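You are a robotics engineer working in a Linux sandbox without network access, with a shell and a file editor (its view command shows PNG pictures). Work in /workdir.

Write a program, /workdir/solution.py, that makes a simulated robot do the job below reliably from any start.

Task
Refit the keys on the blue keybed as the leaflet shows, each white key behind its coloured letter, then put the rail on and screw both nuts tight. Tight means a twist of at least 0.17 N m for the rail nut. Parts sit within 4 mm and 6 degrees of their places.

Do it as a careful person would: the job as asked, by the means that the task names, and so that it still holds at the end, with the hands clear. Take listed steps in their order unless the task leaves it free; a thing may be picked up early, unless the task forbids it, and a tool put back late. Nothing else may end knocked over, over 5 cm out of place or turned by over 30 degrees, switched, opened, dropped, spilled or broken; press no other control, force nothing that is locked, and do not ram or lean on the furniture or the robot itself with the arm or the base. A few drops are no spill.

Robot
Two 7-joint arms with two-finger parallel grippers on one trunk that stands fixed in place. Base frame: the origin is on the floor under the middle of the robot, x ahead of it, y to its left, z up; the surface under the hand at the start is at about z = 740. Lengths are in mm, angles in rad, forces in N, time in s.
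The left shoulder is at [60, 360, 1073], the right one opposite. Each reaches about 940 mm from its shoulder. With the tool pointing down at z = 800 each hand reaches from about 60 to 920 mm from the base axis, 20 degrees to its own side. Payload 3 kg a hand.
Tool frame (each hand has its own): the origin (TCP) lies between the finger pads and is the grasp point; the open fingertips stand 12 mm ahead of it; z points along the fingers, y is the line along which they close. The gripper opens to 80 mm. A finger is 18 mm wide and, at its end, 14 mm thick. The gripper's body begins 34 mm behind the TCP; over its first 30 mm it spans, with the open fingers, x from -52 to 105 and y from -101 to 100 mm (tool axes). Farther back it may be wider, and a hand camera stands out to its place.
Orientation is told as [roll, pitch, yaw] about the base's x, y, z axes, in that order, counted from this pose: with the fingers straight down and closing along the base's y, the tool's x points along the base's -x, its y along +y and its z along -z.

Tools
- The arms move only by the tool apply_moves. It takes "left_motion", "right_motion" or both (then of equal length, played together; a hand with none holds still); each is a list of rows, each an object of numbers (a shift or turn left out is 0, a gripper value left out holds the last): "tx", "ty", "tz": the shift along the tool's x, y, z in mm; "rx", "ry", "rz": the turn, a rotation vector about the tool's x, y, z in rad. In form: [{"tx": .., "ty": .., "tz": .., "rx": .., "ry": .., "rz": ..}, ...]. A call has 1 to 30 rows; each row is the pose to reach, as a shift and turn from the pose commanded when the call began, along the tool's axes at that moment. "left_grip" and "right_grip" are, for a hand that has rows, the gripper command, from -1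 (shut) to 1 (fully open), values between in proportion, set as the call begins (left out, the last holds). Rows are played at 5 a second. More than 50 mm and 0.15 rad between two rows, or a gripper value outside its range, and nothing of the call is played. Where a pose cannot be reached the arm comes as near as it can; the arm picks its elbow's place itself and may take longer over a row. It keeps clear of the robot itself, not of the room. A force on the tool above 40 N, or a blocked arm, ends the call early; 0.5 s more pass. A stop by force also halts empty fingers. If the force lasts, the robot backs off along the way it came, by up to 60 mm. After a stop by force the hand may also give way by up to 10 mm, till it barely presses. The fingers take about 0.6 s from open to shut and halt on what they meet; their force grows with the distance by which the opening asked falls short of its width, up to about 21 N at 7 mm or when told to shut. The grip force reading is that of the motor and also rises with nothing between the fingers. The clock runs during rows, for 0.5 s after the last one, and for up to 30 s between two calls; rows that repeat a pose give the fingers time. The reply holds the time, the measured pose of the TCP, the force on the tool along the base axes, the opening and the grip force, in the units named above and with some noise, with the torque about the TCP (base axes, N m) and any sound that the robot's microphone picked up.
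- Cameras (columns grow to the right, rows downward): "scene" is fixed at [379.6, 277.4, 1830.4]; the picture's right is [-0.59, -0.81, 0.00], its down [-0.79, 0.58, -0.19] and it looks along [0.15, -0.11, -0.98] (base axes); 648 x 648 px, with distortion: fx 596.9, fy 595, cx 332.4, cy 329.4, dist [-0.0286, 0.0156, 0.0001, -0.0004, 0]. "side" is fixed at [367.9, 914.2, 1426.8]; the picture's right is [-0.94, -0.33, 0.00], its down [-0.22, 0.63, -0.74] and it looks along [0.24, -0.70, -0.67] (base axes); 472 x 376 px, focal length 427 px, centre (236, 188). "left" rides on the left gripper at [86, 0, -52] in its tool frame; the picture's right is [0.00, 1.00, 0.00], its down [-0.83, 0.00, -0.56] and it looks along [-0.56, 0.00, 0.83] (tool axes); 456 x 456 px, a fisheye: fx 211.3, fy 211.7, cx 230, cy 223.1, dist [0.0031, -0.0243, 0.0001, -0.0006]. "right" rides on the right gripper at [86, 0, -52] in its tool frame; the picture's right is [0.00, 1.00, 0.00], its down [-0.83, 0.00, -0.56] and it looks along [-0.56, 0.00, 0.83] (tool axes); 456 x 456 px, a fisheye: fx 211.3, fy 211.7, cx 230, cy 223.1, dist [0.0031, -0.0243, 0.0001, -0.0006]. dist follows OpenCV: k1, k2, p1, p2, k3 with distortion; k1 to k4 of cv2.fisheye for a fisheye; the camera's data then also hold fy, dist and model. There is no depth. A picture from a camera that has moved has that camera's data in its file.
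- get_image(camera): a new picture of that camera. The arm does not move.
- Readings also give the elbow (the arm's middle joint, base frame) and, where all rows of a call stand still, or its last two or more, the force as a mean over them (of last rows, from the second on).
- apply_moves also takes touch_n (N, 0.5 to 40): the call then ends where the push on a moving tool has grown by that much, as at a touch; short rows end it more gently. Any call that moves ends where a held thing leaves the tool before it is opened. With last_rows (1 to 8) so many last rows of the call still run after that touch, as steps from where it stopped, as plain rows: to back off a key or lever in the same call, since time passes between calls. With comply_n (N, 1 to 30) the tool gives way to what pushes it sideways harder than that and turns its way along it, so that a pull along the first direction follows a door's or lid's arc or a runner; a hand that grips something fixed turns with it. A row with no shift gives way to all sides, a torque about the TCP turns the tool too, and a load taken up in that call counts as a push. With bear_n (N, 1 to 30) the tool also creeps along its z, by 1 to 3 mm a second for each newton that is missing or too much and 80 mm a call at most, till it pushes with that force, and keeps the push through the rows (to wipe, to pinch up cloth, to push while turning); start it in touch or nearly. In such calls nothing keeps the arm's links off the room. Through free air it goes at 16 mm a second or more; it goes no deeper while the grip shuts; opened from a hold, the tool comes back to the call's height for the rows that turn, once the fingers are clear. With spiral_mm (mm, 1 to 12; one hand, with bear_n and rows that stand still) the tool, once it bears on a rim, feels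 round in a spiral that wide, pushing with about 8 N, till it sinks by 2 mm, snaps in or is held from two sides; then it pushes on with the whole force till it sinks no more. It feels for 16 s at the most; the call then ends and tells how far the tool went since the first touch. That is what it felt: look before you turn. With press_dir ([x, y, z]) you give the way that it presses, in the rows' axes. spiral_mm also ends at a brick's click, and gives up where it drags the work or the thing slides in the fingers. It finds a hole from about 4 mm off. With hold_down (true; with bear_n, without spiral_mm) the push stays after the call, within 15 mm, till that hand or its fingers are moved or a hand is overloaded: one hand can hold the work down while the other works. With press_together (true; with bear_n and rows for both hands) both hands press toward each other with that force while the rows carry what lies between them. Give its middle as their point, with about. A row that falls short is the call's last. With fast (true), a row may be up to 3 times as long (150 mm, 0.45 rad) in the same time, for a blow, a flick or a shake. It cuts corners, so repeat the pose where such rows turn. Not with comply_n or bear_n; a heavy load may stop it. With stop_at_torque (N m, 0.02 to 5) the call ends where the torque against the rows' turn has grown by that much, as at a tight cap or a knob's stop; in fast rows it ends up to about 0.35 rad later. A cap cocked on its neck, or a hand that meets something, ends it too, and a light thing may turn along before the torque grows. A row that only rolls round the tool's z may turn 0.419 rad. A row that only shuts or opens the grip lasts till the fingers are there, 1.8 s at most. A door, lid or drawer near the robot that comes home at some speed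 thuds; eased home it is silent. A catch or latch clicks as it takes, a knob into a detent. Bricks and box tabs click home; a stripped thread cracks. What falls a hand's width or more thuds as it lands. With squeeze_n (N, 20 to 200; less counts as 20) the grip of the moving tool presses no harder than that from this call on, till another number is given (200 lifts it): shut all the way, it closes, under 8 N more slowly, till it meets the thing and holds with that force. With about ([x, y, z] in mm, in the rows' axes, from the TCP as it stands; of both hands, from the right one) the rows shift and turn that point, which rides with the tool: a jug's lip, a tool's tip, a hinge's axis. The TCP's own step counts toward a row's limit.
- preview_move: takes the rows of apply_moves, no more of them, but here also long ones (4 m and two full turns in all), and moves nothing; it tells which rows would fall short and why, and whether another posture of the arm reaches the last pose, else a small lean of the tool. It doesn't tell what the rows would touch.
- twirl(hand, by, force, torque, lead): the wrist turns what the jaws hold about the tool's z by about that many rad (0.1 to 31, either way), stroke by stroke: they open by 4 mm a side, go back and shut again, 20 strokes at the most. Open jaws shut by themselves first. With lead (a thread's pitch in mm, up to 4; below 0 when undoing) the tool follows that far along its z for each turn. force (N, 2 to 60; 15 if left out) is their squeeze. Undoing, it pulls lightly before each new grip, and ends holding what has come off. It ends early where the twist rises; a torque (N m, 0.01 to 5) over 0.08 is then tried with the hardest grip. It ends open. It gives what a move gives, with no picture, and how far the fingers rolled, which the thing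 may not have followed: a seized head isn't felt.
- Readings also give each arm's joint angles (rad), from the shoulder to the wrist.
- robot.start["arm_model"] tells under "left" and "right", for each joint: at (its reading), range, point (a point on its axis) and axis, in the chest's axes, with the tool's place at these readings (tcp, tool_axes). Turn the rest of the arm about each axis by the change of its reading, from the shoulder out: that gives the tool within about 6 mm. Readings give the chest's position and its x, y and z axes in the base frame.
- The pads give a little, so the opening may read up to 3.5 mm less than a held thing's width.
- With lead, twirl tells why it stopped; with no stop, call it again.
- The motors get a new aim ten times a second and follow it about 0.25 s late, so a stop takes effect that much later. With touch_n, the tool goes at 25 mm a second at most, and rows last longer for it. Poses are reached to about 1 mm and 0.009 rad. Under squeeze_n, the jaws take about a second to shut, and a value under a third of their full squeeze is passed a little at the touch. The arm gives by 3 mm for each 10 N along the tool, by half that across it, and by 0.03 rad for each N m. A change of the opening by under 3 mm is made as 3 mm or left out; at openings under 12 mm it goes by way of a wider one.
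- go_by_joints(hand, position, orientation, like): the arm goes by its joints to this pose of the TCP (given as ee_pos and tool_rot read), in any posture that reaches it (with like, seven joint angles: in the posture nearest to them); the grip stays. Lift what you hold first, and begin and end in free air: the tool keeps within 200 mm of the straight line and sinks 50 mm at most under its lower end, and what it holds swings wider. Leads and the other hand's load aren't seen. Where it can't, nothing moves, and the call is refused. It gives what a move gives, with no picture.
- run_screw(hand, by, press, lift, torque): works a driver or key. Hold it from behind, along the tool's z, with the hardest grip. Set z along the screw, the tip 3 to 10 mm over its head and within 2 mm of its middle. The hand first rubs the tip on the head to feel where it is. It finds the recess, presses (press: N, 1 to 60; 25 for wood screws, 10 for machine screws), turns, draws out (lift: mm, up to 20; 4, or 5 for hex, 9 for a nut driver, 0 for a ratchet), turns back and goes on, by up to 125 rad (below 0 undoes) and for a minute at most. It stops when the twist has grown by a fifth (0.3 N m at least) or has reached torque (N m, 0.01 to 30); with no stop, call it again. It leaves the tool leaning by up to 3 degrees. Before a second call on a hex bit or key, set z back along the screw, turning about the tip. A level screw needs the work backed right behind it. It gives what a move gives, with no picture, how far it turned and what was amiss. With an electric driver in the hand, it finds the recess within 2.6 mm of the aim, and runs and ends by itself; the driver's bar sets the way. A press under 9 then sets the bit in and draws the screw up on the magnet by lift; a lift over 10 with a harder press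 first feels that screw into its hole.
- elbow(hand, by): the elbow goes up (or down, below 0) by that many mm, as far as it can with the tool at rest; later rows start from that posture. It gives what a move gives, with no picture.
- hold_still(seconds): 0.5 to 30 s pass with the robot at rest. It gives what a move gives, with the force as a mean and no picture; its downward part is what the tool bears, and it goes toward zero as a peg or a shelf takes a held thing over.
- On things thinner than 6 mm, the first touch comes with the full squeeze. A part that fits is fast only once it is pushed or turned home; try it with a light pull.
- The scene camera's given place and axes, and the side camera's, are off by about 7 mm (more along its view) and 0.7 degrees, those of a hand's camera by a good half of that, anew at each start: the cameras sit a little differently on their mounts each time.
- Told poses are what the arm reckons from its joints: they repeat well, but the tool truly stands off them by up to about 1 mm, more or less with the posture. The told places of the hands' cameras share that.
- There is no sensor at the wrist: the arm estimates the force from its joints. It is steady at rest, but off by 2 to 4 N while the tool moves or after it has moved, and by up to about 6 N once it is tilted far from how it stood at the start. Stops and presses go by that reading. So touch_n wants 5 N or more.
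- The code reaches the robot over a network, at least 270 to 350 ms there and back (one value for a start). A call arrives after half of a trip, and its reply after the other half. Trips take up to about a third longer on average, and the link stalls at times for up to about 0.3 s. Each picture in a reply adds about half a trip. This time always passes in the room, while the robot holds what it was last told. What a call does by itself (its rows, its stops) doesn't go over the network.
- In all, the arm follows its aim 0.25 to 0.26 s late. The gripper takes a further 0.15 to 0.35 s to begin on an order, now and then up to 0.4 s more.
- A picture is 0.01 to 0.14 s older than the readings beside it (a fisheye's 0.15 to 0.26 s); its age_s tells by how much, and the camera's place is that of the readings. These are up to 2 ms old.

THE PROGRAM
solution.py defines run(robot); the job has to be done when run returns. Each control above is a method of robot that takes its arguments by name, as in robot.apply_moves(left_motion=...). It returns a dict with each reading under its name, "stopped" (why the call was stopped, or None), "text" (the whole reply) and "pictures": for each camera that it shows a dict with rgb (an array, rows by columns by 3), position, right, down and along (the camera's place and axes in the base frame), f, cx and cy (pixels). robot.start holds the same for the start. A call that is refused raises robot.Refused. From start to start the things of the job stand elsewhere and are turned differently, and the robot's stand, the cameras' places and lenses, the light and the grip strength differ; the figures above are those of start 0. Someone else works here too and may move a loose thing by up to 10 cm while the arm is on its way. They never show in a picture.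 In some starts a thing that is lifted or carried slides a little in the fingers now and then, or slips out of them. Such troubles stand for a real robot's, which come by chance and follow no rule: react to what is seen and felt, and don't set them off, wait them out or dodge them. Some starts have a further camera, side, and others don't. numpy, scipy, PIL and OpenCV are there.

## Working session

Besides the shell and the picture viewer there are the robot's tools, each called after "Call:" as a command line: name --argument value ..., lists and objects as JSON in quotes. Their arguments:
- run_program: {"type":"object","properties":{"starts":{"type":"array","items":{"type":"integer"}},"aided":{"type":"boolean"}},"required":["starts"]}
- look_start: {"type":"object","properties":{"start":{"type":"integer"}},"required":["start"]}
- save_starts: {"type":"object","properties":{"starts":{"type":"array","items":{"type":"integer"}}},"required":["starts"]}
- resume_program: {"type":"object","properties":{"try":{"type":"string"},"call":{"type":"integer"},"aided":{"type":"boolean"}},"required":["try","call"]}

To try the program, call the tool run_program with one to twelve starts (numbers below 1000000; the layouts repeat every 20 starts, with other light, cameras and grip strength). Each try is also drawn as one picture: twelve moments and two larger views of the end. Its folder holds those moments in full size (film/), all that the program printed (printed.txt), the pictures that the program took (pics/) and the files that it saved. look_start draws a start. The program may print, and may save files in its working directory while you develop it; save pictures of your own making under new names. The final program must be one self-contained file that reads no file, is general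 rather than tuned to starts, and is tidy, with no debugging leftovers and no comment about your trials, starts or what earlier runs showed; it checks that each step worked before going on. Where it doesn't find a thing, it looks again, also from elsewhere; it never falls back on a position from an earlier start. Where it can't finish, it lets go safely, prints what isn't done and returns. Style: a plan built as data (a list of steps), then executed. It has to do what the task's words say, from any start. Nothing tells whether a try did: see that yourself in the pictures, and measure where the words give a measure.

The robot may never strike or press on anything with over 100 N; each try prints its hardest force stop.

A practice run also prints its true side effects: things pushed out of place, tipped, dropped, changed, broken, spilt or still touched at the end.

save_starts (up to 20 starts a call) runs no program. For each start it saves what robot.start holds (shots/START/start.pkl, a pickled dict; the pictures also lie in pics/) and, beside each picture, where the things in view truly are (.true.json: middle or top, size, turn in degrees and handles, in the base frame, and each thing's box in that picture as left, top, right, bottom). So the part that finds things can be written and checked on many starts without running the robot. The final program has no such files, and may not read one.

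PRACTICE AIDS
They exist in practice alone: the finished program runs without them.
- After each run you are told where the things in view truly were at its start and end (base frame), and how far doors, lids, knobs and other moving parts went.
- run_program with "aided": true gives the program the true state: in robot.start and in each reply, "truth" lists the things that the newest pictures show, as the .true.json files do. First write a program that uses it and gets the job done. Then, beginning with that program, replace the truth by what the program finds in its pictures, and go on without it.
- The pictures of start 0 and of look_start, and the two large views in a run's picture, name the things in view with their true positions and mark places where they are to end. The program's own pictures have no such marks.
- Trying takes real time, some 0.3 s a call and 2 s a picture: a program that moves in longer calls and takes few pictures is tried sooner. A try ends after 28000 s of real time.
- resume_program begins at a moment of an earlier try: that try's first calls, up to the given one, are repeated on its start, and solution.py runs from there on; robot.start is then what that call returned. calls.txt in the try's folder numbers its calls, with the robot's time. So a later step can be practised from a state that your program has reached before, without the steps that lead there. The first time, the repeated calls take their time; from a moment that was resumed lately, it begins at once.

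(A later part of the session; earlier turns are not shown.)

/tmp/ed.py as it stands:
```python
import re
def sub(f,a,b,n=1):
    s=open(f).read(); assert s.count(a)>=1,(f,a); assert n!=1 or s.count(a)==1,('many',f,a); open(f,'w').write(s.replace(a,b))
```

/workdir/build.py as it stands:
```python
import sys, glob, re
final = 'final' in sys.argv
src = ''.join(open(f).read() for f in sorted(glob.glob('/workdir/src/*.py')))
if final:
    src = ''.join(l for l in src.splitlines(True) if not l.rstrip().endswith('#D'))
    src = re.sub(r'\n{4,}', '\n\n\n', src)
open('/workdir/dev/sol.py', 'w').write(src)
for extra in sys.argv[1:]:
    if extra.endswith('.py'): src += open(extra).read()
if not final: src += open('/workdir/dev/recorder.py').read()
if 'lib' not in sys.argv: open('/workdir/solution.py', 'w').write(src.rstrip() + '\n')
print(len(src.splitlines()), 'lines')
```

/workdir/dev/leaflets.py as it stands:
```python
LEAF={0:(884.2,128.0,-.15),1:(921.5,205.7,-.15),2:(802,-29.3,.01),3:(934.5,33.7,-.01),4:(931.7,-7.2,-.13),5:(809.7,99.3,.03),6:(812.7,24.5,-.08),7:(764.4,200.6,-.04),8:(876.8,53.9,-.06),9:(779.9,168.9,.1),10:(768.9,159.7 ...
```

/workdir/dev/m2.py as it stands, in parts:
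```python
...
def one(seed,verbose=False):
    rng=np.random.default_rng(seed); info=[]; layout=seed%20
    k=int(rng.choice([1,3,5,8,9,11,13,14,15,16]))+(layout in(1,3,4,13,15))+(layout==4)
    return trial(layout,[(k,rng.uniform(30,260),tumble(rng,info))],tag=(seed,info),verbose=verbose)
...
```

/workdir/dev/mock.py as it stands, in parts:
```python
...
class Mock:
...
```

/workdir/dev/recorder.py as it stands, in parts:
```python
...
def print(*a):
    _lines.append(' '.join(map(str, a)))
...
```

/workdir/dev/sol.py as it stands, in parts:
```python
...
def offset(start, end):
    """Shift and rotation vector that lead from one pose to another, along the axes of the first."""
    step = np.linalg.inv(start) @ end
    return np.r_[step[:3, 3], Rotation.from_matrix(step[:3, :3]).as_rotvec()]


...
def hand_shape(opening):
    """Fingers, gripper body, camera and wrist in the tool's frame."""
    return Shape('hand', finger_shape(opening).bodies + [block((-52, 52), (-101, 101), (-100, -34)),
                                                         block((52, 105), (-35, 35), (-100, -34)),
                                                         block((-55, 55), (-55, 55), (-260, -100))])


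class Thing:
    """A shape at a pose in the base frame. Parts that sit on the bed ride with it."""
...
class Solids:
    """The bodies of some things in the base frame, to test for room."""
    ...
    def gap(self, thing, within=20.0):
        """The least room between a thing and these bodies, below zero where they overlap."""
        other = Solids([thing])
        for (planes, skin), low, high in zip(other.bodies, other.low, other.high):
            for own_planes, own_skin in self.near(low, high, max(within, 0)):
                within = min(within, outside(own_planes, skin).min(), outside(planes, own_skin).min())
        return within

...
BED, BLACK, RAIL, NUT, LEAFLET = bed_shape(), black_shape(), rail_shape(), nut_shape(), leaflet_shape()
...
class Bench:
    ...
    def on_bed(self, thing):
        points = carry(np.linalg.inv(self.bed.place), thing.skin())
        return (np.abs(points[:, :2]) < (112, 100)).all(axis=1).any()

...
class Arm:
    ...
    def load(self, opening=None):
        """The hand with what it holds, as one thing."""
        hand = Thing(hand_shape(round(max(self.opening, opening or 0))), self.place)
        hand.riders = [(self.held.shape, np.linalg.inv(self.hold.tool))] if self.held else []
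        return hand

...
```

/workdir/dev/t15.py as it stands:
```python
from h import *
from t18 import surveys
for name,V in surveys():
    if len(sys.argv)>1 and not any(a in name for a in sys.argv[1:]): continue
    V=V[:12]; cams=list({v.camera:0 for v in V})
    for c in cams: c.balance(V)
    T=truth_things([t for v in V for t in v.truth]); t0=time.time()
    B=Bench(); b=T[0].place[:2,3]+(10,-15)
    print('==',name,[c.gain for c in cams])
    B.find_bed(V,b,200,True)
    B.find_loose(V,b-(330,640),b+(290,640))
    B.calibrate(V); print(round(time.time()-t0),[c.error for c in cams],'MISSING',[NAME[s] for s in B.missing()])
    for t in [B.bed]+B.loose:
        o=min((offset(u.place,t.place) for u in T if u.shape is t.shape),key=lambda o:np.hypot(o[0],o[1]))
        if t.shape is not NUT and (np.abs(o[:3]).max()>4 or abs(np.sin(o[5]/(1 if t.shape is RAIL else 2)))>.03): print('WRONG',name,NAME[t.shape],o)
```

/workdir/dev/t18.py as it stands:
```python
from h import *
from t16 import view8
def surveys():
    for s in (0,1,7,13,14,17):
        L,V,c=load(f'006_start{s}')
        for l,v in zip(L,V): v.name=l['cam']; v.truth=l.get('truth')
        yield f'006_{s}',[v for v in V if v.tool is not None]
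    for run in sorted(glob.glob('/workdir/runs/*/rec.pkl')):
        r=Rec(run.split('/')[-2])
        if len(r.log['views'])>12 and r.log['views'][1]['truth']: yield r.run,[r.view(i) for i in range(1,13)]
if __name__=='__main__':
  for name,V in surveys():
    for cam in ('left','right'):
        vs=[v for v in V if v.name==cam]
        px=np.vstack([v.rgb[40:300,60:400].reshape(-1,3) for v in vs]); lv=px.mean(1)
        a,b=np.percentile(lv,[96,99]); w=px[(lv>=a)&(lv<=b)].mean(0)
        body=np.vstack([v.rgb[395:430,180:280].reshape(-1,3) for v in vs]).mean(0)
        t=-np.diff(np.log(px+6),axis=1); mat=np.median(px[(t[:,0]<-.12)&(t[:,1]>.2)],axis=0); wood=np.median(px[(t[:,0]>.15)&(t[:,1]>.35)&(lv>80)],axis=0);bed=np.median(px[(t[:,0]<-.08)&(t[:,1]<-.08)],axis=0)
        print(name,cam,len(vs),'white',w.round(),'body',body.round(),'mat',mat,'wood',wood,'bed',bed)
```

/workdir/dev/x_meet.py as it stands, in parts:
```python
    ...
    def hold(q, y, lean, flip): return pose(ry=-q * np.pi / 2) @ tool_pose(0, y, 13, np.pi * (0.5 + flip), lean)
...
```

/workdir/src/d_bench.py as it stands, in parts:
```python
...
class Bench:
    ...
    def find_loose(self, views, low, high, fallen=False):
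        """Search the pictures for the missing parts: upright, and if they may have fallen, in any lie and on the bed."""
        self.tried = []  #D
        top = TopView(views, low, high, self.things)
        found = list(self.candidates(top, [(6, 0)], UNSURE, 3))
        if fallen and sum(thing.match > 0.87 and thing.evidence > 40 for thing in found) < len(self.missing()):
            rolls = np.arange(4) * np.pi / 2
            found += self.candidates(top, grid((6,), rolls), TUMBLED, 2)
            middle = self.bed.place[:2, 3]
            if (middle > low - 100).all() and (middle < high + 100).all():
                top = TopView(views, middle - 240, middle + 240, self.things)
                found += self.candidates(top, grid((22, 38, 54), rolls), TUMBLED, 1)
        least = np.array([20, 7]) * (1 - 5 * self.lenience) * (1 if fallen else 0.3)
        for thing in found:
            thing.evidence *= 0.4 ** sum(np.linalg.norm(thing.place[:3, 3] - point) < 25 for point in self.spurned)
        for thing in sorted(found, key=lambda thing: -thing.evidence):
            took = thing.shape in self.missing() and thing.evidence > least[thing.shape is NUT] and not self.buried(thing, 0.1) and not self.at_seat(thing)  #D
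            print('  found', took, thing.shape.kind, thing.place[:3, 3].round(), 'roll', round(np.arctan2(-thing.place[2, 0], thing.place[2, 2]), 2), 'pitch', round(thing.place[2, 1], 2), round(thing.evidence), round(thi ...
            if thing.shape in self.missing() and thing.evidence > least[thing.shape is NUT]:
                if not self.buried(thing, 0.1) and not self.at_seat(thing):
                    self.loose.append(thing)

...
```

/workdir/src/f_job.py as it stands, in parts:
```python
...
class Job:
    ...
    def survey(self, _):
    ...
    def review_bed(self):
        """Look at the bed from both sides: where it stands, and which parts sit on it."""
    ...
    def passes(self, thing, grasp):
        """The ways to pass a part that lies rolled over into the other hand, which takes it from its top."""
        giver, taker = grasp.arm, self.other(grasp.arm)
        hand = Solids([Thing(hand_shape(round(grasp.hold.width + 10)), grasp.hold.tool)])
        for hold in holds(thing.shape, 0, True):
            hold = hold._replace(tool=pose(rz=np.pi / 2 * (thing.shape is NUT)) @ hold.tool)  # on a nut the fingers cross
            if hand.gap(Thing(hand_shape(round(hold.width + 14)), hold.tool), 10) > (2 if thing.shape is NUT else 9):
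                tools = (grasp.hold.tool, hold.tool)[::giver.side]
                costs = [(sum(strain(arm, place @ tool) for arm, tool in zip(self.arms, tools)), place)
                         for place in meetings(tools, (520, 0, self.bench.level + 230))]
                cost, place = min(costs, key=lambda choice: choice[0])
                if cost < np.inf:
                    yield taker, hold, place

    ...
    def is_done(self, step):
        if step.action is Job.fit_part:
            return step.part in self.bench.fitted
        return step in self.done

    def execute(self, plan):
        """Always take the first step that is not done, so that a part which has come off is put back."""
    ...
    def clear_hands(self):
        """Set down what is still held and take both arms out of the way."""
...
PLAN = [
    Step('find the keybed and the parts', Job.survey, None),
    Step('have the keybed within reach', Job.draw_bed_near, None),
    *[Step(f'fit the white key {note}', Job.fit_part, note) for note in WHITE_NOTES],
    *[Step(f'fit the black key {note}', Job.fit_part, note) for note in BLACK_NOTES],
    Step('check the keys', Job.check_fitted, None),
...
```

```bash
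cd /workdir; sed -n 268,296p src/f_job.py; cat dev/m2.sh; echo ----; cat dev/mock.py; echo; cat dev/recorder.py; cat dev/s15.sh
```

```text
    def set_aside(self, thing):
        """Bring a thing to a free place, upright. If the fingers have no room beside it, move its neighbour."""
        found = list(itertools.islice(self.clear(thing, grasps(self.arms, thing)), 150))
        if not found:
            solids = Solids([thing])
            neighbours = [other for other in self.bench.loose if other is not thing and solids.gap(other, 30) < 25]
            for other in sorted(neighbours, key=solids.gap):
                if any(self.clear(other, grasps(self.arms, other))):
                    return self.set_aside(other)
            self.bench.spurn(thing)
            self.doubted, self.balked = thing.place[:3, 3], []
            raise Trouble('the part cannot be taken where it lies')
        if roll_of(thing)[0]:
            ways = ((grasp, *way) for grasp in found for way in itertools.islice(self.passes(thing, grasp), 3))
            ways = list(itertools.islice(ways, 15))
        else:
            ways = [(grasp, grasp.arm, grasp.hold, None) for grasp in found]
        solids = self.bench.solids(but=thing)
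        for place in itertools.islice(self.free_places(thing), 40):
            for grasp, arm, hold, meeting in ways:
                cost, goal = easiest(arm, hold, twins(thing.shape, place))
                if cost < np.inf and self.opening_for(solids, goal @ hold.tool, hold.width):
                    print('  aside to', goal[:3, 3], round(heading(goal), 2), 'quarters', roll_of(thing), arm.name, offset(DOWN, hold.tool).round(2))  #D
                    self.pick(thing, grasp, goal if arm is grasp.arm else grasp.start)
                    if arm is not grasp.arm:
                        self.hand_over(grasp.arm, arm, hold, meeting)
                        arm.refuge = goal
                    return self.put_down(arm)
cd /workdir; python3 build.py lib >/dev/null; cd dev; (timeout 570 python3 m2.py "$1" > /tmp/a.txt 2>&1 & timeout 570 python3 m2.py "$2" > /tmp/b.txt 2>&1; wait); cat /tmp/a.txt /tmp/b.txt | sed -E "s/calls [0-9]+ pics [0-9]+ //; s/fit the (white|black) key//g; s/'[^']*slipped out of the fingers',? ?//; s/\.0//g; s/^[0-9]+ //; s/ clock [0-9]+//" | cut -c1-330
----
"""Kinematic stand-in for the robot: perfect moves, truth instead of vision. Catches logic errors and collisions."""
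import sys, pickle, json, builtins, traceback
sys.path.insert(0,'/workdir/dev')
import sol
from h import *
from leaflets import LEAF
class Refused(Exception): pass
def gap(a,b,within=5): return Solids([a]).gap(b,within)
class Mock:
    Refused=Refused
    def __init__(s,layout,events=()):
        s.start=pickle.load(open(f'/workdir/shots/{layout}/start.pkl','rb')); s.start.setdefault('stopped',None)
        tr={}
        for f in glob.glob(f'/workdir/shots/{layout}/pics/*.true.json'):
            j=json.load(open(f))
            for t in (j['things'] if isinstance(j,dict) else j): tr[t['name'],tuple(t['centre'])]=t
        s.things=truth_things(tr.values()); s.bed=[t for t in s.things if t.shape is BED][0]
        nut=[t for t in s.things if t.shape is NUT][0]; s.things.append(Thing(NUT,nut.place@pose(55))); s.things[-1].name='nut'
        x,y,yaw=LEAF[layout]; s.leaflet=Thing(LEAFLET,pose(x,y,740,rz=yaw)); s.leaflet.name='leaflet'; s.things.append(s.leaflet)
        s.trays=[pose(*np.median([t.place[:3,3] for t in s.things if sg*(t.place[1,3]-s.bed.place[1,3])>0 and t.shape.kind=='white'],axis=0)) for sg in(1,-1)]
        s.tool={h:toolpose(s.start,h) for h in ('left','right')}; s.open={h:80. for h in s.tool}; s.held={h:None for h in s.tool}
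        s.clock=0; s.calls=0; s.pics=0; s.warn=[]; s.events=list(events); s.carries=0; s.turned={}; s.worst=99; s.way=0; s.hooks=[]
        s.pic=dict(s.start['pictures']['left']); s.pic['rgb']=np.zeros((8,8,3),np.uint8)
    def reply(s,stopped=None,text=''):
        r=dict(clock=s.clock,stopped=stopped,text=text or stopped or '',pictures={c:s.pic for c in('left','right','scene')}); s.calls+=1
        for h,T in s.tool.items():
            r[h+'_ee_pos']=T[:3,3].tolist(); r[h+'_tool_rot']=Rotation.from_matrix((T@R0)[:3,:3]).as_euler('xyz').tolist(); r[h+'_width']=s.open[h]; r[h+'_force']=r[h+'_torque']=[0,0,0]
            r[h+'_elbow']=s.arms[h].shoulder+(0,0,300); r[h+'_joint angles']=[0]*7
        for k in list(s.hooks):
            if k(s): s.hooks.remove(k)
        return r
    def get_image(s,camera): s.clock+=.5; s.pics+=1; return s.reply()
    def hold_still(s,seconds): s.clock+=seconds; return s.reply()
    def elbow(s,**k): return s.reply()
    def say(s,m):
        m=f'{s.job.step}: {m}'
        if m not in s.warn: s.warn.append(m)
    def grip(s,h,w):
        T=s.tool[h]
        if s.held[h] and w>s.open[h]+1:
            t=s.held[h][0]; s.held[h]=None
            if not any(v and v[0] is t for v in s.held.values()): s.drop(t)
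        if w<s.open[h] and not s.held[h]:
            for t in s.things:
                p=grid(np.linspace(-9,9,7),np.arange(-s.open[h]/2,s.open[h]/2,.5),np.linspace(-8,12,11)); p=p[Solids([t]).distance(carry(T,p))<0]
                if len(p) and np.ptp(p[:,1])>w:
                    s.held[h]=(t,np.linalg.inv(T)@t.place); s.open[h]=np.ptp(p[:,1])+.2; s.carries+=1; s.way=0; t.seat=0; return
        if not s.held[h]: s.open[h]=w
    def drop(s,t):
        if t is s.bed: return
        for n,(sh,seat) in PARTS.items():
            for tw in twins(sh,s.bed.place@seat):
                o=offset(tw,t.place)
                if sh is t.shape and np.abs(o[:2]).max()<2 and -2<o[2]<16 and np.abs(o[3:5 if sh is NUT else 6]).max()<.05:
                    t.place=tw; t.seat=n; return
        low=t.skin()[:,2].min()
        if low>s.floor(t)+7: s.say(f'released in the air at {low:.0f}')
        t.place=raised(t.place,s.floor(t)-low)
    def on_tray(s,p): return np.min([np.max(np.abs(p[:,:2]-T[:2,3]-(48,0))-(142,135),axis=1) for T in s.trays],axis=0)
    def floor(s,t): return 749 if s.on_tray(t.place[None,:3,3])[0]<0 else 740
    def hits(s,h):
        t=s.held[h] and s.held[h][0]
        others=[o for o in s.things if o is not t and np.linalg.norm(o.place[:3,3]-s.tool[h][:3,3])<(330 if o is not s.leaflet else 600)]
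        hand=Thing(hand_shape(round(s.open[h])),s.tool[h]); out=[]; H=Solids([hand])
        if hand.skin()[:,2].min()<740: out.append('hand-table')
        out+=[f'hand-{o.name}' for o in others if H.gap(o,1)<-.3]
        g='left' if h=='right' else 'right'
        if H.gap(Thing(hand_shape(round(s.open[g])),s.tool[g]),3)<1: out.append('hand-hand')
        if t and t is not s.bed:
            if t.skin()[:,2].min()<s.floor(t)-1: out.append('held-floor')
            T=Solids([t])
            out+=[f'held-{o.name}' for o in others if T.gap(o,1)<-2.1 and not (o is s.bed and abs(offset(s.bed.place,t.place)[1]-PARTS_Y[t.shape.kind])<3)]
        return out
    def apply_moves(s,left_motion=None,right_motion=None,left_grip=None,right_grip=None,touch_n=None,**kw):
        stop=None
        for h,rows,g in (('left',left_motion,left_grip),('right',right_motion,right_grip)):
            if not rows: continue
            if not 1<=len(rows)<=30: raise Refused('rows')
            P=[s.tool[h]]+[s.tool[h]@pose(*[r.get(k,0) for k in('tx','ty','tz','rx','ry','rz')]) for r in rows]
            for a,b in zip(P,P[1:]):
                o=offset(a,b)
                if np.linalg.norm(o[:3])>50 or np.linalg.norm(o[3:])>.15: s.say('row too long'); raise Refused('long')
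            if g is not None: s.grip(h,40*(g+1))
            s.clock+=1
            for a,b in zip(P,P[1:]):
                o=offset(a,b); d=np.linalg.norm(o[:3]); n=int(d/(2 if touch_n else 15))+1; s.clock+=max(.2,d/25 if touch_n else 0)
                sp=s.arms[h].spare(b); s.worst=min(s.worst,sp)
                if sp<0: s.say(f'{h} out of reach')
                for i in range(1,n+1):
                    s.tool[h]=a@pose(*o*i/n)
                    if s.held[h]:
                        t,rel=s.held[h]; t.place=s.tool[h]@rel; s.way+=d/n
                        for e in s.events:
                            if e[0]==s.carries and s.way>e[1] and t is not s.bed:
                                s.events.remove(e); s.held[h]=None; s.open[h]=0; e[2](s,t); return s.reply('the held thing left the tool')
                    hit=s.hits(h)
                    if hit:
                        if hit!=['held-floor'] or not touch_n: s.say(f'{h} {hit} touch={touch_n}')
                        if touch_n:
                            s.tool[h]=a@pose(*o*(i-1)/n)
                            if s.held[h]: s.held[h][0].place=s.tool[h]@s.held[h][1]
                            return s.reply('the force on the tool changed')
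        return s.reply()
    def twirl(s,hand,by,lead,**kw):
        t=min((t for t in s.things if t.shape is NUT),key=lambda t:np.linalg.norm(t.place[:3,3]-s.tool[hand][:3,3]))
        left=37.5-s.turned.get(t,0); d=min(by,left); s.turned[t]=s.turned.get(t,0)+d; t.place=raised(t.place,-d/6.25); s.tool[hand]=raised(s.tool[hand],-d/10); s.clock+=4*d+3; s.open[hand]=32
        if gap(s.leaflet,Thing(SWEPT,s.tool[hand]))<0: s.say('twirl-leaflet')
        r=s.reply(None,'stopped: the twist at the wrist rose to the torque asked for' if left<by else 'twirled'); r['fingers rolled']=d; return r
PARTS_Y=dict(white=6.8,black=32.8,rail=82,nut=82)
def install(m):
    def track(self,thing,views,doubt,*a,**k):
        c=[(np.abs(offset(thing.place,tw)*[1,1,1,60,30,60]).max(),tw) for t in m.things if t.shape is thing.shape for tw in twins(t.shape,t.place)]
        if thing.shape is NUT: c=[(np.abs(thing.place[:3,3]-tw[:3,3]).max()+30*np.abs(thing.place[:3,2]-tw[:3,2]).max()+.01*d,tw) for d,tw in c]
        d,tw=min(c,key=lambda c:c[0]); ok=d<max(8,3*max(doubt[:3])); thing.match=.9*ok; thing.evidence=20 if ok else -20
        if ok: thing.place=tw.copy()
        return ok
    def find_bed(self,*a,**k): self.bed.place=m.bed.place.copy(); self.bed.match=.9; return True
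    def find_loose(self,views,low,high,*a,**k):
        for t in m.things:
            if t.shape in self.missing() and (t.place[:2,3]>low).all() and (t.place[:2,3]<high).all() and not self.buried(t,.1) and not any(np.abs(u.place-t.place).max()<5 for u in self.loose):
                self.loose.append(Thing(t.shape,t.place.copy()))
    def sits(self,name,views):
        self.last=None; return any(getattr(t,'seat',0)==name for t in m.things)
    Bench.track=track; Bench.find_bed=find_bed; Bench.find_loose=find_loose; Bench.sits=sits; Bench.calibrate=lambda *a:None; Camera.balance=lambda *a:None
    TopView.search=lambda self,thing,count:[m.bed.place.copy()]
    def paint_at(self,paint,p):
        d=m.on_tray(p); x0=m.trays[0][0,3]
        return 1.*(d<-3) if paint=='mat' else 1.*((d>8)&(p[:,0]>x0-130)&(p[:,0]<x0+220))
    TopView.paint_at=paint_at
def trial(layout,events=(),verbose=False,steps=None,hooks=(),tag=''):
    m=Mock(layout,events); m.hooks=list(hooks); install(m); lines=[]; t0=time.time()
    sol.print=lambda *a:lines.append(' '.join(map(str,a)))
    job=Job(m); m.arms={a.name:a for a in job.arms}; m.job=job; plan=PLAN if steps is None else [PLAN[i] for i in steps]
    try:
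        job.execute(plan); ok=all(job.is_done(s) for s in plan); job.clear_hands()
    except Exception: lines.append('CRASH: '+traceback.format_exc()[-600:]); ok=False
    print(layout,tag,'OK' if ok else 'FAILED','seated',len({getattr(t,'seat',0) for t in m.things}-{0}),'clock',round(m.clock),'calls',m.calls,'pics',m.pics,'carries',m.carries,'spare',round(m.worst),'cpu',round(time.time()-t0),m.warn[:6],[l[:700] for l in lines if l[0]!=' ' and ': ' in l][:4],flush=True)
    if verbose: print('\n'.join(l[:170] for l in lines))
    return m
if __name__=='__main__':
    for l in eval(sys.argv[1]): trial(l,verbose=len(sys.argv)>2)



# ---- development only: record what the program saw and believed
import pickle as _pickle, time as _time
_LOG = dict(views=[], tracks=[], notes=[])
_SHN = {PARTS[n].shape: (p if n in WHITE_NOTES else PARTS[n].shape.kind) for n in PARTS for p in [WHITE_NOTES.get(n, (0, 0))[1]]}
_SHN[BED] = 'bed'; _SHN[LEAFLET] = 'leaflet'
def _dump(t): return (_SHN[t.shape], t.place.copy(), [(_SHN[s], p.copy()) for s, p in t.riders], t.match)
class _Robot:
    def __init__(s, robot): s.r, s.start, s.Refused, s.n, s.truth = robot, robot.start, robot.Refused, 0, None
    def __getattr__(s, k): return getattr(s.r, k)
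    def get_image(s, camera):
        r = s.r.get_image(camera=camera); s.n += 1; s.truth = r.get('truth'); _LOG['robot'] = (s.n, s.truth, None); return r
_view_init = View.__init__
def _init(self, picture, camera, tool=None, opening=0.0):
    _view_init(self, picture, camera, tool, opening)
    self.index = len(_LOG['views']); n, truth, clock = _LOG.get('robot', (0, None, 0))
    _LOG['views'].append(dict(n=n, truth=truth, clock=clock, tool=tool, opening=opening, error=camera.error.copy(), gain=camera.gain.copy(), step=_step()))
View.__init__ = _init
_track = Bench.track
def _tr(self, thing, views, doubt, *a, **k):
    import sys
    case = dict(by=sys._getframe(1).f_code.co_name, step=_step(), thing=_dump(thing), others=[_dump(t) for t in self.things if t is not thing], views=[v.index for v in views], doubt=doubt, errors=[v.camera.error.copy() for v in views])
    ok = _track(self, thing, views, doubt, *a, **k)
    case.update(ok=ok, after=_dump(thing)); _LOG['tracks'].append(case)
    return ok
Bench.track = _tr
_ji = Job.__init__
def _j(self, robot):
    _ji(self, robot); _LOG_JOB[:] = [self]
Job.__init__ = _j
_LOG_JOB = []
def _step(): return str(getattr(_LOG_JOB[0], 'step', None)) if _LOG_JOB else None
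_fl = Bench.find_loose
def _f(self, views, low, high, *a, **k):
    _LOG.setdefault('finds', []).append(dict(views=[v.index for v in views], errors=[v.camera.error.copy() for v in views], low=low, high=high, things=[_dump(t) for t in self.things], fitted=dict(self.fitted), step=_step(), fallen=bool(a or k)))
    return _fl(self, views, low, high, *a, **k)
Bench.find_loose = _f
import builtins as _b, traceback as _tb
_lines = []
def print(*a):
    _lines.append(' '.join(map(str, a)))
_run = run
def run(robot):
    t = _time.time(); c = _time.process_time()
    try: _run(_Robot(robot))
    except Exception:
        print(_tb.format_exc()); _b.print(_tb.format_exc()[-420:])
    finally:
        open('log.txt', 'w').write('\n'.join(_lines) + '\n')
        _b.print('\n'.join(l[:110] for l in _lines if l[:1] not in ' T' and ': ' in l)[-700:])
        _b.print('real', round(_time.time() - t), 'cpu', round(_time.process_time() - c))
        _pickle.dump(_LOG, open('rec.pkl', 'wb'))
cd /workdir/dev; (python3 t15.py $1 > /tmp/a.txt 2>&1 & python3 t15.py $2 > /tmp/b.txt 2>&1; wait); cat /tmp/a.txt /tmp/b.txt | grep -oE "MISSING.*|WRONG.*|Error.*" | tr '\n' ' '; cat /tmp/a.txt /tmp/b.txt | python3 -c "
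import sys,re,collections
d=collections.defaultdict(list)
for l in sys.stdin:
    w=l.split()
    if w[:1]==['found']: d[w[2],w[1]].append(float(w[-2]))
    if w[:1]==['bed']: d['bed','True'].append(float(w[-1]))
for k in sorted(d): print(k,len(d[k]),sorted(d[k])[:6] if k[1]=='True' else sorted(d[k])[-6:])
"
```

```bash
cd /workdir; ls runs; ls dev
```

```text
002_start7
003_start19
004_start19
005_start19
006_start0
006_start1
006_start13
006_start14
006_start17
006_start7
007_start4
008_start6
009_start19
009_start6
010_start0
010_start1
010_start19
010_start7
011_start0
011_start1
011_start13
011_start14
011_start19
011_start2
011_start4
011_start7
012_start0
012_start4
013_start20
013_start21
013_start22
013_start24
013_start27
013_start33
013_start34
013_start39
ba.py
ba19.pkl
cam19.pkl
col.pkl
col2.pkl
cs.py
ev.py
fd.py
fit0.pkl
fit1.pkl
fit13.pkl
fit14.pkl
fit17.pkl
fit7.pkl
geo.py
h.py
leaflets.py
lg.sh
m2.py
m2.sh
mock.py
mont.py
recorder.py
s15.sh
sol.py
t1.py
t10.py
t11.py
t12.py
t13.py
t14.py
t15.py
t16.py
t17.py
t18.py
t19.py
t2.py
t20.py
t21.py
t22.py
t23.py
t24.py
t25.py
t26.py
t27.py
t28.py
t29.py
t3.py
t30.py
t31.py
t32.py
t32.sh
t4.py
t5.py
t6.py
t7.py
tr.py
tu.py
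vw.py
when.py
x_capture.py
x_meet.py
xlib.py
```

```bash
cd /workdir; cat dev/x_meet.py; cat dev/m2.py; cat dev/h.py | head -80; sed -n 235,262p runs/013_start39/calls.txt | cut -c1-170; cat dev/lg.sh
```

```text
def meeting(tools, spin, where):
    across = unit(tools[1][:3, 2] - tools[0][:3, 2])
    down = tools[0][:3, 2] + tools[1][:3, 2] + 0.01 * tools[0][:3, 1]
    up = -unit(down - (down @ across) * across)
    frame = np.eye(4); frame[:3, :3] = np.cross(across, up), across, up
    return pose(*where) @ pose(ry=spin) @ frame @ pose(*-(tools[0][:3, 3] + tools[1][:3, 3]) / 2)


def rows_of(arm, way):
    return [dict(zip(('tx', 'ty', 'tz', 'rx', 'ry', 'rz'), offset(arm.place, place).tolist())) for place in way]


def run(robot):
    np.set_printoptions(precision=2, suppress=True, linewidth=200)
    job = Job(robot); L, R = job.arms
    for a in job.arms: a.park()
    def joints(a): return np.array(a.reply[a.name + '_joint angles']), np.array(a.reply[a.name + '_elbow'])
    print('range', np.array(robot.start['arm_model']['left']['range']).ravel())
    print('parked', *joints(L), *joints(R))
    if abs(robot.start['left_ee_pos'][0] - 600.2) > 1:
        job.bench.bed.place = pose(748, -14, 740, rz=-np.pi / 2)
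        x, y = job.bench.bed.place[:2, 3]
        stations = ((-20, 420, 190, 0, 0), (-50, 310, 160, 0.35, 1.2), (-20, 270, 190, 0, 0), (-30, 130, 210, 0, 0), (-60, 100, 160, -0.35, -1.3), (-60, 0, 160, 0, -0.5))
        for rep in range(4):
            for arm in job.arms:
                for dx, dy, z, roll, yaw in stations:
                    t = arm.pulled_in(tool_pose(x + dx, y + arm.side * dy, TABLE + z, arm.side * yaw, 0, arm.side * roll))
                    try: job.travel(arm, t)
                    except Trouble as e: print('FAIL', dy, offset(arm.place, t), *joints(arm), arm.reply['text'][-300:])
                print(rep, arm.name, *joints(arm))
        return
    def hold(q, y, lean, flip): return pose(ry=-q * np.pi / 2) @ tool_pose(0, y, 13, np.pi * (0.5 + flip), lean)
    n = 0
    for q, ya, la, fa, yb, lb, fb in ((1, 55, -0.3, 1, -39, -0.3, 0), (3, 55, -0.3, 1, -39, -0.3, 0), (2, 25, 0, 0, -15, 0, 0), (2, 25, 0, 1, -15, 0, 0)):
        tools = hold(q, ya, la, fa), hold(0, yb, lb, fb)
        print('== case', q, fa, 'gap', Solids([Thing(hand_shape(24), tools[0])]).gap(Thing(hand_shape(26), tools[1])))
        best = None
        for spin in (0, -0.5, 0.5) if q != 2 else np.arange(-2, 4) * np.pi / 3:
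            m = meeting(tools, spin, (520, 0, 960))
            ways = [a.between(a.place, m @ t @ pose(z=-60), 200) + [m @ t] for a, t in zip(job.arms, tools)]
            k = max(map(len, ways)); ways = [w[:-1] + w[-2:-1] * (k - len(w)) + w[-1:] for w in ways]
            r = robot.preview_move(left_motion=rows_of(L, ways[0]), right_motion=rows_of(R, ways[1]))
            off = [a.angles(m @ t)[2] for a, t in zip(job.arms, tools)]
            print('spin', round(spin, 2), k, np.array(off), [round(a.spare(m @ t)) for a, t in zip(job.arms, tools)], r['text'][:330].replace('\n', '|'), list(r) if not n else ''); n += 1
            cost = max(np.abs(off)) + abs(spin) * (q != 2)
            if best is None or cost < best[0]: best = cost, m, spin
        m = best[1]
        try:
            L.move(m @ tools[0], opening=24); R.move(m @ tools[1] @ pose(z=-80), opening=26); left = R.feel(m @ tools[1])
            print('met', round(best[2], 2), round(left, 1), R.reply['stopped'], *joints(L), *joints(R), R.reply['right_force'], R.reply['left_force'])
            robot.get_image(camera='side')
        except Trouble as e: print('FAIL', e, *joints(L), *joints(R), L.reply['text'][-200:], R.reply['text'][-200:])
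        for a in (R, L):
            a.move(a.place @ pose(z=-80)); a.park()
        print('parked', *joints(L), *joints(R))
# mock with tumbles: m2.py seed count
from mock import *
def tumble(rng,info):
    def f(m,t):
        q=rng.choice([1,3,1,3,2] if t.shape.kind=='white' else [1,3] if t.shape is BLACK else [2,2,0] if t.shape is NUT else [0])
        for _ in range(200):
            p=pose(*t.place[:2,3]+rng.normal(size=2)*25,rz=heading(t.place)+rng.normal()*.4,ry=0)@pose(ry=q*np.pi/2); u=Thing(t.shape,p)
            u.place=raised(p,m.floor(u)-u.skin()[:,2].min())
            if Solids([o for o in m.things if o is not t]).gap(u)>1: break
        else:
            u.place=raised(u.place,Solids([o for o in m.things if o is not t]).lift(u.skin(),.5))
        t.place=u.place; info.append((t.name,int(q),t.place[:3,3].round().tolist(),round(float(heading(t.place)),1)))
    return f
def one(seed,verbose=False):
    rng=np.random.default_rng(seed); info=[]; layout=seed%20
    k=int(rng.choice([1,3,5,8,9,11,13,14,15,16]))+(layout in(1,3,4,13,15))+(layout==4)
    return trial(layout,[(k,rng.uniform(30,260),tumble(rng,info))],tag=(seed,info),verbose=verbose)
if __name__=='__main__':
    for seed in eval(sys.argv[1]): one(seed,len(sys.argv)>2)
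import sys, pickle, time, json, glob
sys.path.insert(0,'/workdir/dev')
from sol import *
from mont import mont
np.set_printoptions(precision=3,suppress=True,linewidth=170)
R0=np.diag([-1.,1,-1,1])
def toolpose(r,h):
    T=np.eye(4); T[:3,:3]=Rotation.from_euler('xyz',r[h+'_tool_rot']).as_matrix(); T[:3,3]=r[h+'_ee_pos']; return T@R0
def load(run):
    L=pickle.load(open(f'/workdir/runs/{run}/log.pkl','rb')); cams={c:Camera() for c in ('left','right','scene')}
    V=[View(l['pic'],cams[l['cam']],*((toolpose(l['read'],l['cam']),l['read'][l['cam']+'_width']) if l['cam']!='scene' else ())) for l in L]
    return L,V,cams
SH={p:PARTS[n].shape for n,(_,p) in WHITE_NOTES.items()}; SH.update(black=BLACK,bed=BED,rail=RAIL,nut=NUT,leaflet=LEAFLET); NAME={v:k for k,v in SH.items()}
def truth_things(tr):
    out={}
    for t in tr:
        n=t['name']; k='bed' if 'keybed' in n else 'rail' if n=='key rail' else 'nut' if 'nut' in n else n.split()[0]
        if k not in SH: continue
        th=Thing(SH[k],pose(*t['centre'][:2],t['foot_top_z'][0],0,0,np.radians(t['yaw']+(90 if k=='rail' else 0)))); th.name=k
        out[(k,tuple(t['centre']))]=th
    return list(out.values())
def draw(v,things,others=(),sc=2,reach=1.5,gain=1):
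    im=cv2.resize(np.clip(255*(v.rgb[:,:,::-1]/255)**(1/gain),0,255).astype(np.uint8),None,fx=sc,fy=sc,interpolation=cv2.INTER_CUBIC)
    for t in things:
        m=v.marks(t,list(things)+list(others))
        if not len(m.points): continue
        f,s=v.find_edges(m,reach)
        for p,q,w,k in zip(m.pixels,f,s,m.scale):
            ok=w>.5 and np.linalg.norm(p-q)<k
            cv2.circle(im,tuple(np.round(((p+.5)*sc-.5)*4).astype(int)),5,(0,255,0) if ok else (0,255,255) if w>.5 else (0,0,255),-1,cv2.LINE_AA,2)
    return im
def undump(d):
    t=Thing(SH[d[0]],d[1]); t.riders=[(SH[s],p) for s,p in d[2]]; t.match=d[3]; t.name=d[0]; return t
class Rec:
    def __init__(s,run):
        s.run=run; s.log=pickle.load(open(f'/workdir/runs/{run}/rec.pkl','rb')); s.tracks=s.log['tracks']
        s.files=[f[:-4] for f in sorted(glob.glob(f'/workdir/runs/{run}/pics/*.png'),key=lambda f:int(f.split('/')[-1].split('_')[0])) if '/000_' not in f]
        s.cams={c:Camera() for c in ('left','right','scene')}
    def view(s,i,error=None):
        m=s.log['views'][i]; f=s.files[m['n']-1]; j=json.load(open(f+'.json')); j['rgb']=cv2.imread(f+'.png')[:,:,::-1]
        name=f.split('_')[-1]
        if error is None: c=s.cams[name]
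        else: c=Camera(); c.error=error; c.gain=s.gain(name)
        v=View(j,c,m['tool'],m['opening']); v.truth=m['truth']; v.name=name; v.file=f; return v
    def gain(s,name):
        if not hasattr(s,'gains'):
            s.gains={}; cams=s.cams; s.cams={c:Camera() for c in cams}; V=[s.view(i) for i in range(1,13)]
            for n in ('left','right'): s.cams[n].balance(V); s.gains[n]=s.cams[n].gain
            s.cams=cams
        return s.gains[name]
    def case(s,k):
        c=s.tracks[k]
        return undump(c['thing']),[undump(o) for o in c['others']],[s.view(i,e) for i,e in zip(c['views'],c['errors'])],c
def bright(v,sc=1,gain=1.0): return cv2.resize(np.clip(255*(v.rgb[:,:,::-1]/255)**(1/gain),0,255).astype(np.uint8),None,fx=sc,fy=sc,interpolation=cv2.INTER_CUBIC)
235 420.7 s apply_moves
236 421.0 s get_image
237 422.9 s apply_moves
238 423.2 s get_image
239 427.0 s apply_moves
240 427.3 s get_image
241 429.7 s apply_moves
242 429.9 s get_image
243 432.3 s apply_moves
244 432.6 s get_image
245 453.2 s apply_moves
246 453.5 s get_image
247 455.9 s apply_moves
248 456.2 s get_image
249 458.6 s apply_moves
250 458.9 s get_image
251 461.2 s apply_moves
252 461.5 s get_image
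253 465.8 s apply_moves
254 466.1 s get_image
255 468.0 s apply_moves
256 470.2 s apply_moves
257 470.5 s get_image
258 472.2 s apply_moves
259 476.9 s apply_moves
260 477.2 s get_image
261 479.1 s apply_moves
262 480.3 s apply_moves
# usage: lg.sh run from-pattern [n]
sed -n "/$2/,\$p" /workdir/runs/$1/log.txt | grep -v "found False" | head -${3:-40} | sed -E 's/stopped in row ([0-9]+) \((left|right) hand\): /r\1 /; s/; the commanded pose[^[]*/ /; s/the force on the tool changed by as much as was asked/touch/; s/ +/ /g; s/\[ /[/g; s/-?0\.00?[0-9]? /0 /g' | cut -c1-150
```

```bash
cd /workdir; python3 build.py; (bash dev/s15.sh "009 010" "006" > /tmp/s15.out 2>&1); cat /tmp/s15.out
```

```text
1727 lines
Error: The truth value of an empty array is ambiguous. Use `array.size > 0` to check that an array is not empty. Error: The truth value of an empty array is ambiguous. Use `array.size > 0` to check that an array is not empty. ('bed', 'True') 2 [0.8, 0.84]
```

```bash
cd /workdir; tail -12 /tmp/a.txt; cat dev/t15.py
```

```text
== 009_start19 [array([1.412, 1.505, 1.567], dtype=float32), array([1.059, 1.069, 1.023], dtype=float32)]
bed [601.1 149.8 740. ] 0.84
Traceback (most recent call last):
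  File "/workdir/dev/t15.py", line 11, in <module>
    B.find_loose(V,b-(330,640),b+(290,640))
    ~~~~~~~~~~~~^^^^^^^^^^^^^^^^^^^^^^^^^^^
  File "/workdir/dev/sol.py", line 775, in find_loose
    took = thing.shape in self.missing() and thing.evidence > least[thing.shape is NUT] and not self.buried(thing, 0.1) and not self.at_seat(thing)  #D
           ^^^^^^^^^^^^^^^^^^^^^^^^^^^^^^^^^^^^^^^^^^^^^^^^^^^^^^^^^^^^^^^^^^^^^^^^^^^^^^^^^^^^^^^^^^^^^^^^^^^^^^^^^^^^^^^^^^^^^^^^^^^^^^^^^^^^^^^^
ValueError: The truth value of an empty array is ambiguous. Use `array.size > 0` to check that an array is not empty.
from h import *
from t18 import surveys
for name,V in surveys():
    if len(sys.argv)>1 and not any(a in name for a in sys.argv[1:]): continue
    V=V[:12]; cams=list({v.camera:0 for v in V})
    for c in cams: c.balance(V)
    T=truth_things([t for v in V for t in v.truth]); t0=time.time()
    B=Bench(); b=T[0].place[:2,3]+(10,-15)
    print('==',name,[c.gain for c in cams])
    B.find_bed(V,b,200,True)
    B.find_loose(V,b-(330,640),b+(290,640))
    B.calibrate(V); print(round(time.time()-t0),[c.error for c in cams],'MISSING',[NAME[s] for s in B.missing()])
    for t in [B.bed]+B.loose:
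        o=min((offset(u.place,t.place) for u in T if u.shape is t.shape),key=lambda o:np.hypot(o[0],o[1]))
        if t.shape is not NUT and (np.abs(o[:3]).max()>4 or abs(np.sin(o[5]/(1 if t.shape is RAIL else 2)))>.03): print('WRONG',name,NAME[t.shape],o)
```

```bash
cd /workdir; python3 - <<'E'
import sys; sys.path.insert(0,'/tmp')
from ed import sub
f='src/d_bench.py'
sub(f,"least = np.array([20, 7]) * (1 - 5 * self.lenience) * (1 if fallen else 0.3)","least = (1 - 5 * self.lenience) * (1 if fallen else 0.3)")
sub(f,"least[thing.shape is NUT]","least * (7 if thing.shape is NUT else 20)",2)
E
python3 build.py; (bash dev/s15.sh "009 010" "006" > /tmp/s15.out 2>&1); cat /tmp/s15.out
```

```text
1727 lines
MISSING [] MISSING [] MISSING [] MISSING [] MISSING [] MISSING [] MISSING [] MISSING [] MISSING [] MISSING [] MISSING [] MISSING [] ('bed', 'True') 12 [0.77, 0.8, 0.81, 0.82, 0.83, 0.83]
('black', 'False') 59 [0.71, 0.71, 0.73, 0.73, 0.74, 0.74]
('black', 'True') 60 [0.7, 0.77, 0.77, 0.77, 0.77, 0.79]
('nut', 'True') 24 [0.82, 0.87, 0.89, 0.9, 0.9, 0.9]
('rail', 'False') 1 [0.61]
('rail', 'True') 12 [0.76, 0.77, 0.81, 0.82, 0.83, 0.86]
('white', 'False') 7 [0.66, 0.67, 0.67, 0.68, 0.69, 0.7]
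('white', 'True') 96 [0.84, 0.85, 0.87, 0.88, 0.88, 0.89]
```

```bash
cd /workdir/dev; python3 - <<'E' 2>&1 | cut -c1-200 | tail -40
import m2, mock
from mock import *
import traceback as tb
old=Mock.say
def say(s,m):
    if 'hand-hand' in m:
        print(m,[f.name+':'+str(f.lineno) for f in tb.extract_stack() if 'sol.py' in f.filename][-4:], s.open, offset(s.tool['left'],s.tool['right']).round(1))
    old(s,m)
Mock.say=say
m2.one(0)
E
```

```text
left ['hand-hand'] touch=None ['hand_over:1366', 'close_on:997', 'grip:992', 'play:925'] {'left': np.float64(24.2), 'right': np.float64(24.2)} [-2.5  0.  16.6  1.9  2.4  0.1]
0 (0, [('nut', 2, [769.0, -159.0, 763.0], -1.8)]) OK seated 16 clock 938 calls 354 pics 97 carries 19 spare 28 cpu 20 ["put the left nut on: left ['hand-hand'] touch=None"] ['put the left nut on: the 
```

```bash
cd /workdir; python3 - <<'E'
import sys; sys.path.insert(0,'/tmp')
from ed import sub
f='src/f_job.py'
sub(f,"""        hand = Solids([Thing(hand_shape(round(grasp.hold.width + 10)), grasp.hold.tool)])
""","""        hands = {play: Solids([Thing(hand_shape(round(grasp.hold.width + play)), grasp.hold.tool)]) for play in (0, 12)}
""")
sub(f,"""            if hand.gap(Thing(hand_shape(round(hold.width + 14)), hold.tool), 10) > (2 if thing.shape is NUT else 9):
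""","""            room = min(hand.gap(Thing(hand_shape(round(hold.width + play)), hold.tool), 10) for play, hand in hands.items())
            if room > (1.5 if thing.shape is NUT else 9):
""")
E
cat > dev/x_resume.py <<'E'


def run(robot):
    np.set_printoptions(precision=3, suppress=True, linewidth=200)
    job = Job(robot); job.step = 'survey'
    job.survey(None)
    job.bench.loose = [t for t in job.bench.loose if not job.bench.on_bed(t)]
    job.review_bed()
    print('fitted', list(job.bench.fitted))
    plan = PLAN[2:STOP_AT]
    job.execute(plan)
    job.clear_hands()
    left = [step.title for step in plan if not job.is_done(step)]
    print('Not done: ' + '; '.join(left) if left else 'Done: all')
STOP_AT = 16
E
bash dev/m2.sh "[0]" "[2]"; python3 build.py dev/x_resume.py; python3 -c "
import pickle; r=pickle.load(open('shots/0/start.pkl','rb')); print(list(r))"; bash dev/lg.sh 013_start39 "^fit the black" 30
```

```text
(0, [('nut', 2, [769, -159, 763], -1.8)]) OK seated 16 carries 19 spare 28 cpu 24 ["put the left nut on: left ['hand-hand'] touch=None"] []
(2, [('nut', 2, [759, -349, 763], -1.2)]) OK seated 16 carries 19 spare 12 cpu 26 ["put the right nut on: left ['hand-hand'] touch=None"] []
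1743 lines
['stopped', 'text', 'clock', 'left_ee_pos', 'left_tool_rot', 'left_force', 'left_torque', 'left_width', 'left_finger_force', 'left_joint angles', 'left_elbow', 'right_ee_pos', 'right_tool_rot', 'right_force', 'right_torque', 'right_width', 'right_finger_force', 'right_joint angles', 'right_elbow', 'chest position', 'chest axes', 'pictures', 'arm_model']
fit the black key C sharp 0 379
 pick left moved [0.139 -0.016 -0.073 -0. 0. 0.001] match 0.83 hold [0. 3. -34.1 0. 0. -1.57] spare 239
 between [-0.447 0.392 0.178 0. 0 -0.002] 0.76
 held [0.301 0.989 -0.299 0.014 0 -0.003] 0.86 bed [-0.026 0.273 0.25 0 0 -0.003] 0.87
 held [-0.141 -0.192 -0.177 0. 0 -0.001] 0.89 bed [0.18 -0.204 -0.129 0 0 0.001] 0.87
 down: rise 10.3 left [0.4 0.1 -0.2] z 809.9 F [-0.4, -1.5, 1.3]
 seated True (np.float64(0.79), 7, np.float64(0.4)) bed 0.8
fit the black key D sharp 0 406
 pick left moved [0.029 0.34 -0.695 0 0 0. ] match 0.83 hold [0. 3. -34.1 0. 0. -1.57] spare 212
 between [-0.253 0.176 0.082 0. 0 -0.001] 0.77
 STOP left [589.8 282.8 839.6] r6 the held thing left the tool [-2.1, -0.4, 0.0]
fit the black key D sharp: the part slipped out of the fingers
fit the black key D sharp 1 418
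 look again [586.341 283.154 805.98 ]
 found True black [565. 323. 753.] 0.89 1.0
fit the black key D sharp: the part is not where it was
fit the black key D sharp 2 453
 look again [539.511 -84.323 747.13 ]
 found True black [777. 4. 738.] 0.72 1.0
 pick left moved [-0.279 -0.326 -0.281 0 0 0.005] match 0.76 hold [0. 3. -34.1 0. 0. -1.57] spare 43
 between [-0.013 0.225 -0.167 0 0 -0.002] 0.92
 held [-0.347 0.616 -0.452 0.011 0 -0.003] 0.86 bed [0.096 0.307 0.229 0 0 -0. ] 0.81
 down: rise 10.5 left [0.4 -0.6 -0.3] z 810 F [-3.1, -0.9, 1.4]
 seated True (np.float64(0.82), 8, np.float64(1.2)) bed 0.81
fit the black key F sharp 0 487
 pick right moved [-0.444 1.815 0.873 0 0 0.012] match 0.95 hold [0. -9. -34.1 0. 0. -1.57] spare 136
 between [-0.334 0.626 0.5 0 -0.011 0.001] 0.77
 held [0.463 0.389 1.058 0 0 -0.005] 0.89 bed [-0.087 -0.314 -0.419 0 0 -0.003] 0.83
 down: rise 10.9 left [-0.6 0.4 -0.7] z 810.8 F [-0.1, -2.3, 1.7]
 seated True (np.float64(0.7), 5, np.float64(0.3)) bed 0.82
```

Call:
resume_program --try "013_start39" --call 244 --aided true

```text
start 39: the program ran to its end; ended at 487 s after 29 calls; force stops 0; side effects: none; picture: runs/014_start39/film.png
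truly, at the start (base frame, mm): blue keybed middle [601.0, 149.0, 781.0], turned -97.0 degrees; red dot key middle [514.0, -130.0, 759.0], turned -91.0 degrees; black key middle [546.0, 520.0, 764.0], turned -90.0 degrees; orange dot key middle [520.0, 473.0, 759.0], turned -90.0 degrees; black key middle [540.0, -84.0, 764.0], turned -91.0 degrees; yellow dot key middle [520.0, 332.0, 759.0], turned -90.0 degrees; green dot key middle [500.0, -286.0, 759.0], turned -113.0 degrees; black key middle [546.0, 379.0, 764.0], turned -90.0 degrees; teal dot key middle [520.0, 567.0, 759.0], turned -90.0 degrees; black key middle [538.0, -225.0, 764.0], turned -91.0 degrees; blue dot key middle [515.0, -36.0, 759.0], turned -91.0 degrees; black key middle [674.0, -101.0, 764.0], turned -1.0 degrees; purple dot key middle [513.0, -177.0, 759.0], turned -91.0 degrees; pink dot key middle [520.0, 426.0, 759.0], turned -90.0 degrees; key rail middle [680.0, 450.0, 763.0], turned -90.0 degrees; rail nut middle [672.0, -217.0, 756.0], turned -91.0 degrees
truly, at the end (base frame, mm): blue keybed middle [601.0, 150.0, 781.0], turned -97.0 degrees; red dot key middle [618.0, 231.0, 777.0], turned -97.0 degrees; black key middle [643.0, 218.0, 782.0], turned -97.0 degrees; orange dot key middle [615.0, 208.0, 777.0], turned -97.0 degrees; black key middle [557.0, -41.0, 755.0], turned 58.0 degrees; yellow dot key middle [612.0, 184.0, 777.0], turned -97.0 degrees; green dot key middle [610.0, 161.0, 777.0], turned -97.0 degrees; black key middle [566.0, 308.0, 755.0], turned 72.0 degrees; teal dot key middle [607.0, 138.0, 777.0], turned -97.0 degrees; black key middle [538.0, -225.0, 764.0], turned -91.0 degrees; blue dot key middle [605.0, 114.0, 777.0], turned -97.0 degrees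; black key middle [674.0, -101.0, 764.0], turned -1.0 degrees; purple dot key middle [601.0, 91.0, 777.0], turned -97.0 degrees; pink dot key middle [598.0, 68.0, 777.0], turned -97.0 degrees; key rail middle [680.0, 450.0, 763.0], turned -90.0 degrees; rail nut middle [672.0, -217.0, 756.0], turned -91.0 degrees
Traceback (most recent call last):
  File "solution.py", line 1736, in run
    try: _run(_Robot(robot))
         ~~~~^^^^^^^^^^^^^^^
  File "solution.py", line 1681, in run
    job.survey(None)
    ~~~~~~~~~~^^^^^^
  File "solution.py", line 1216, in survey
    raise Trouble('the keybed is not where it seemed to be')
<run_path>.Trouble: the keybed is not where it seemed to be


real 55 cpu 12
```

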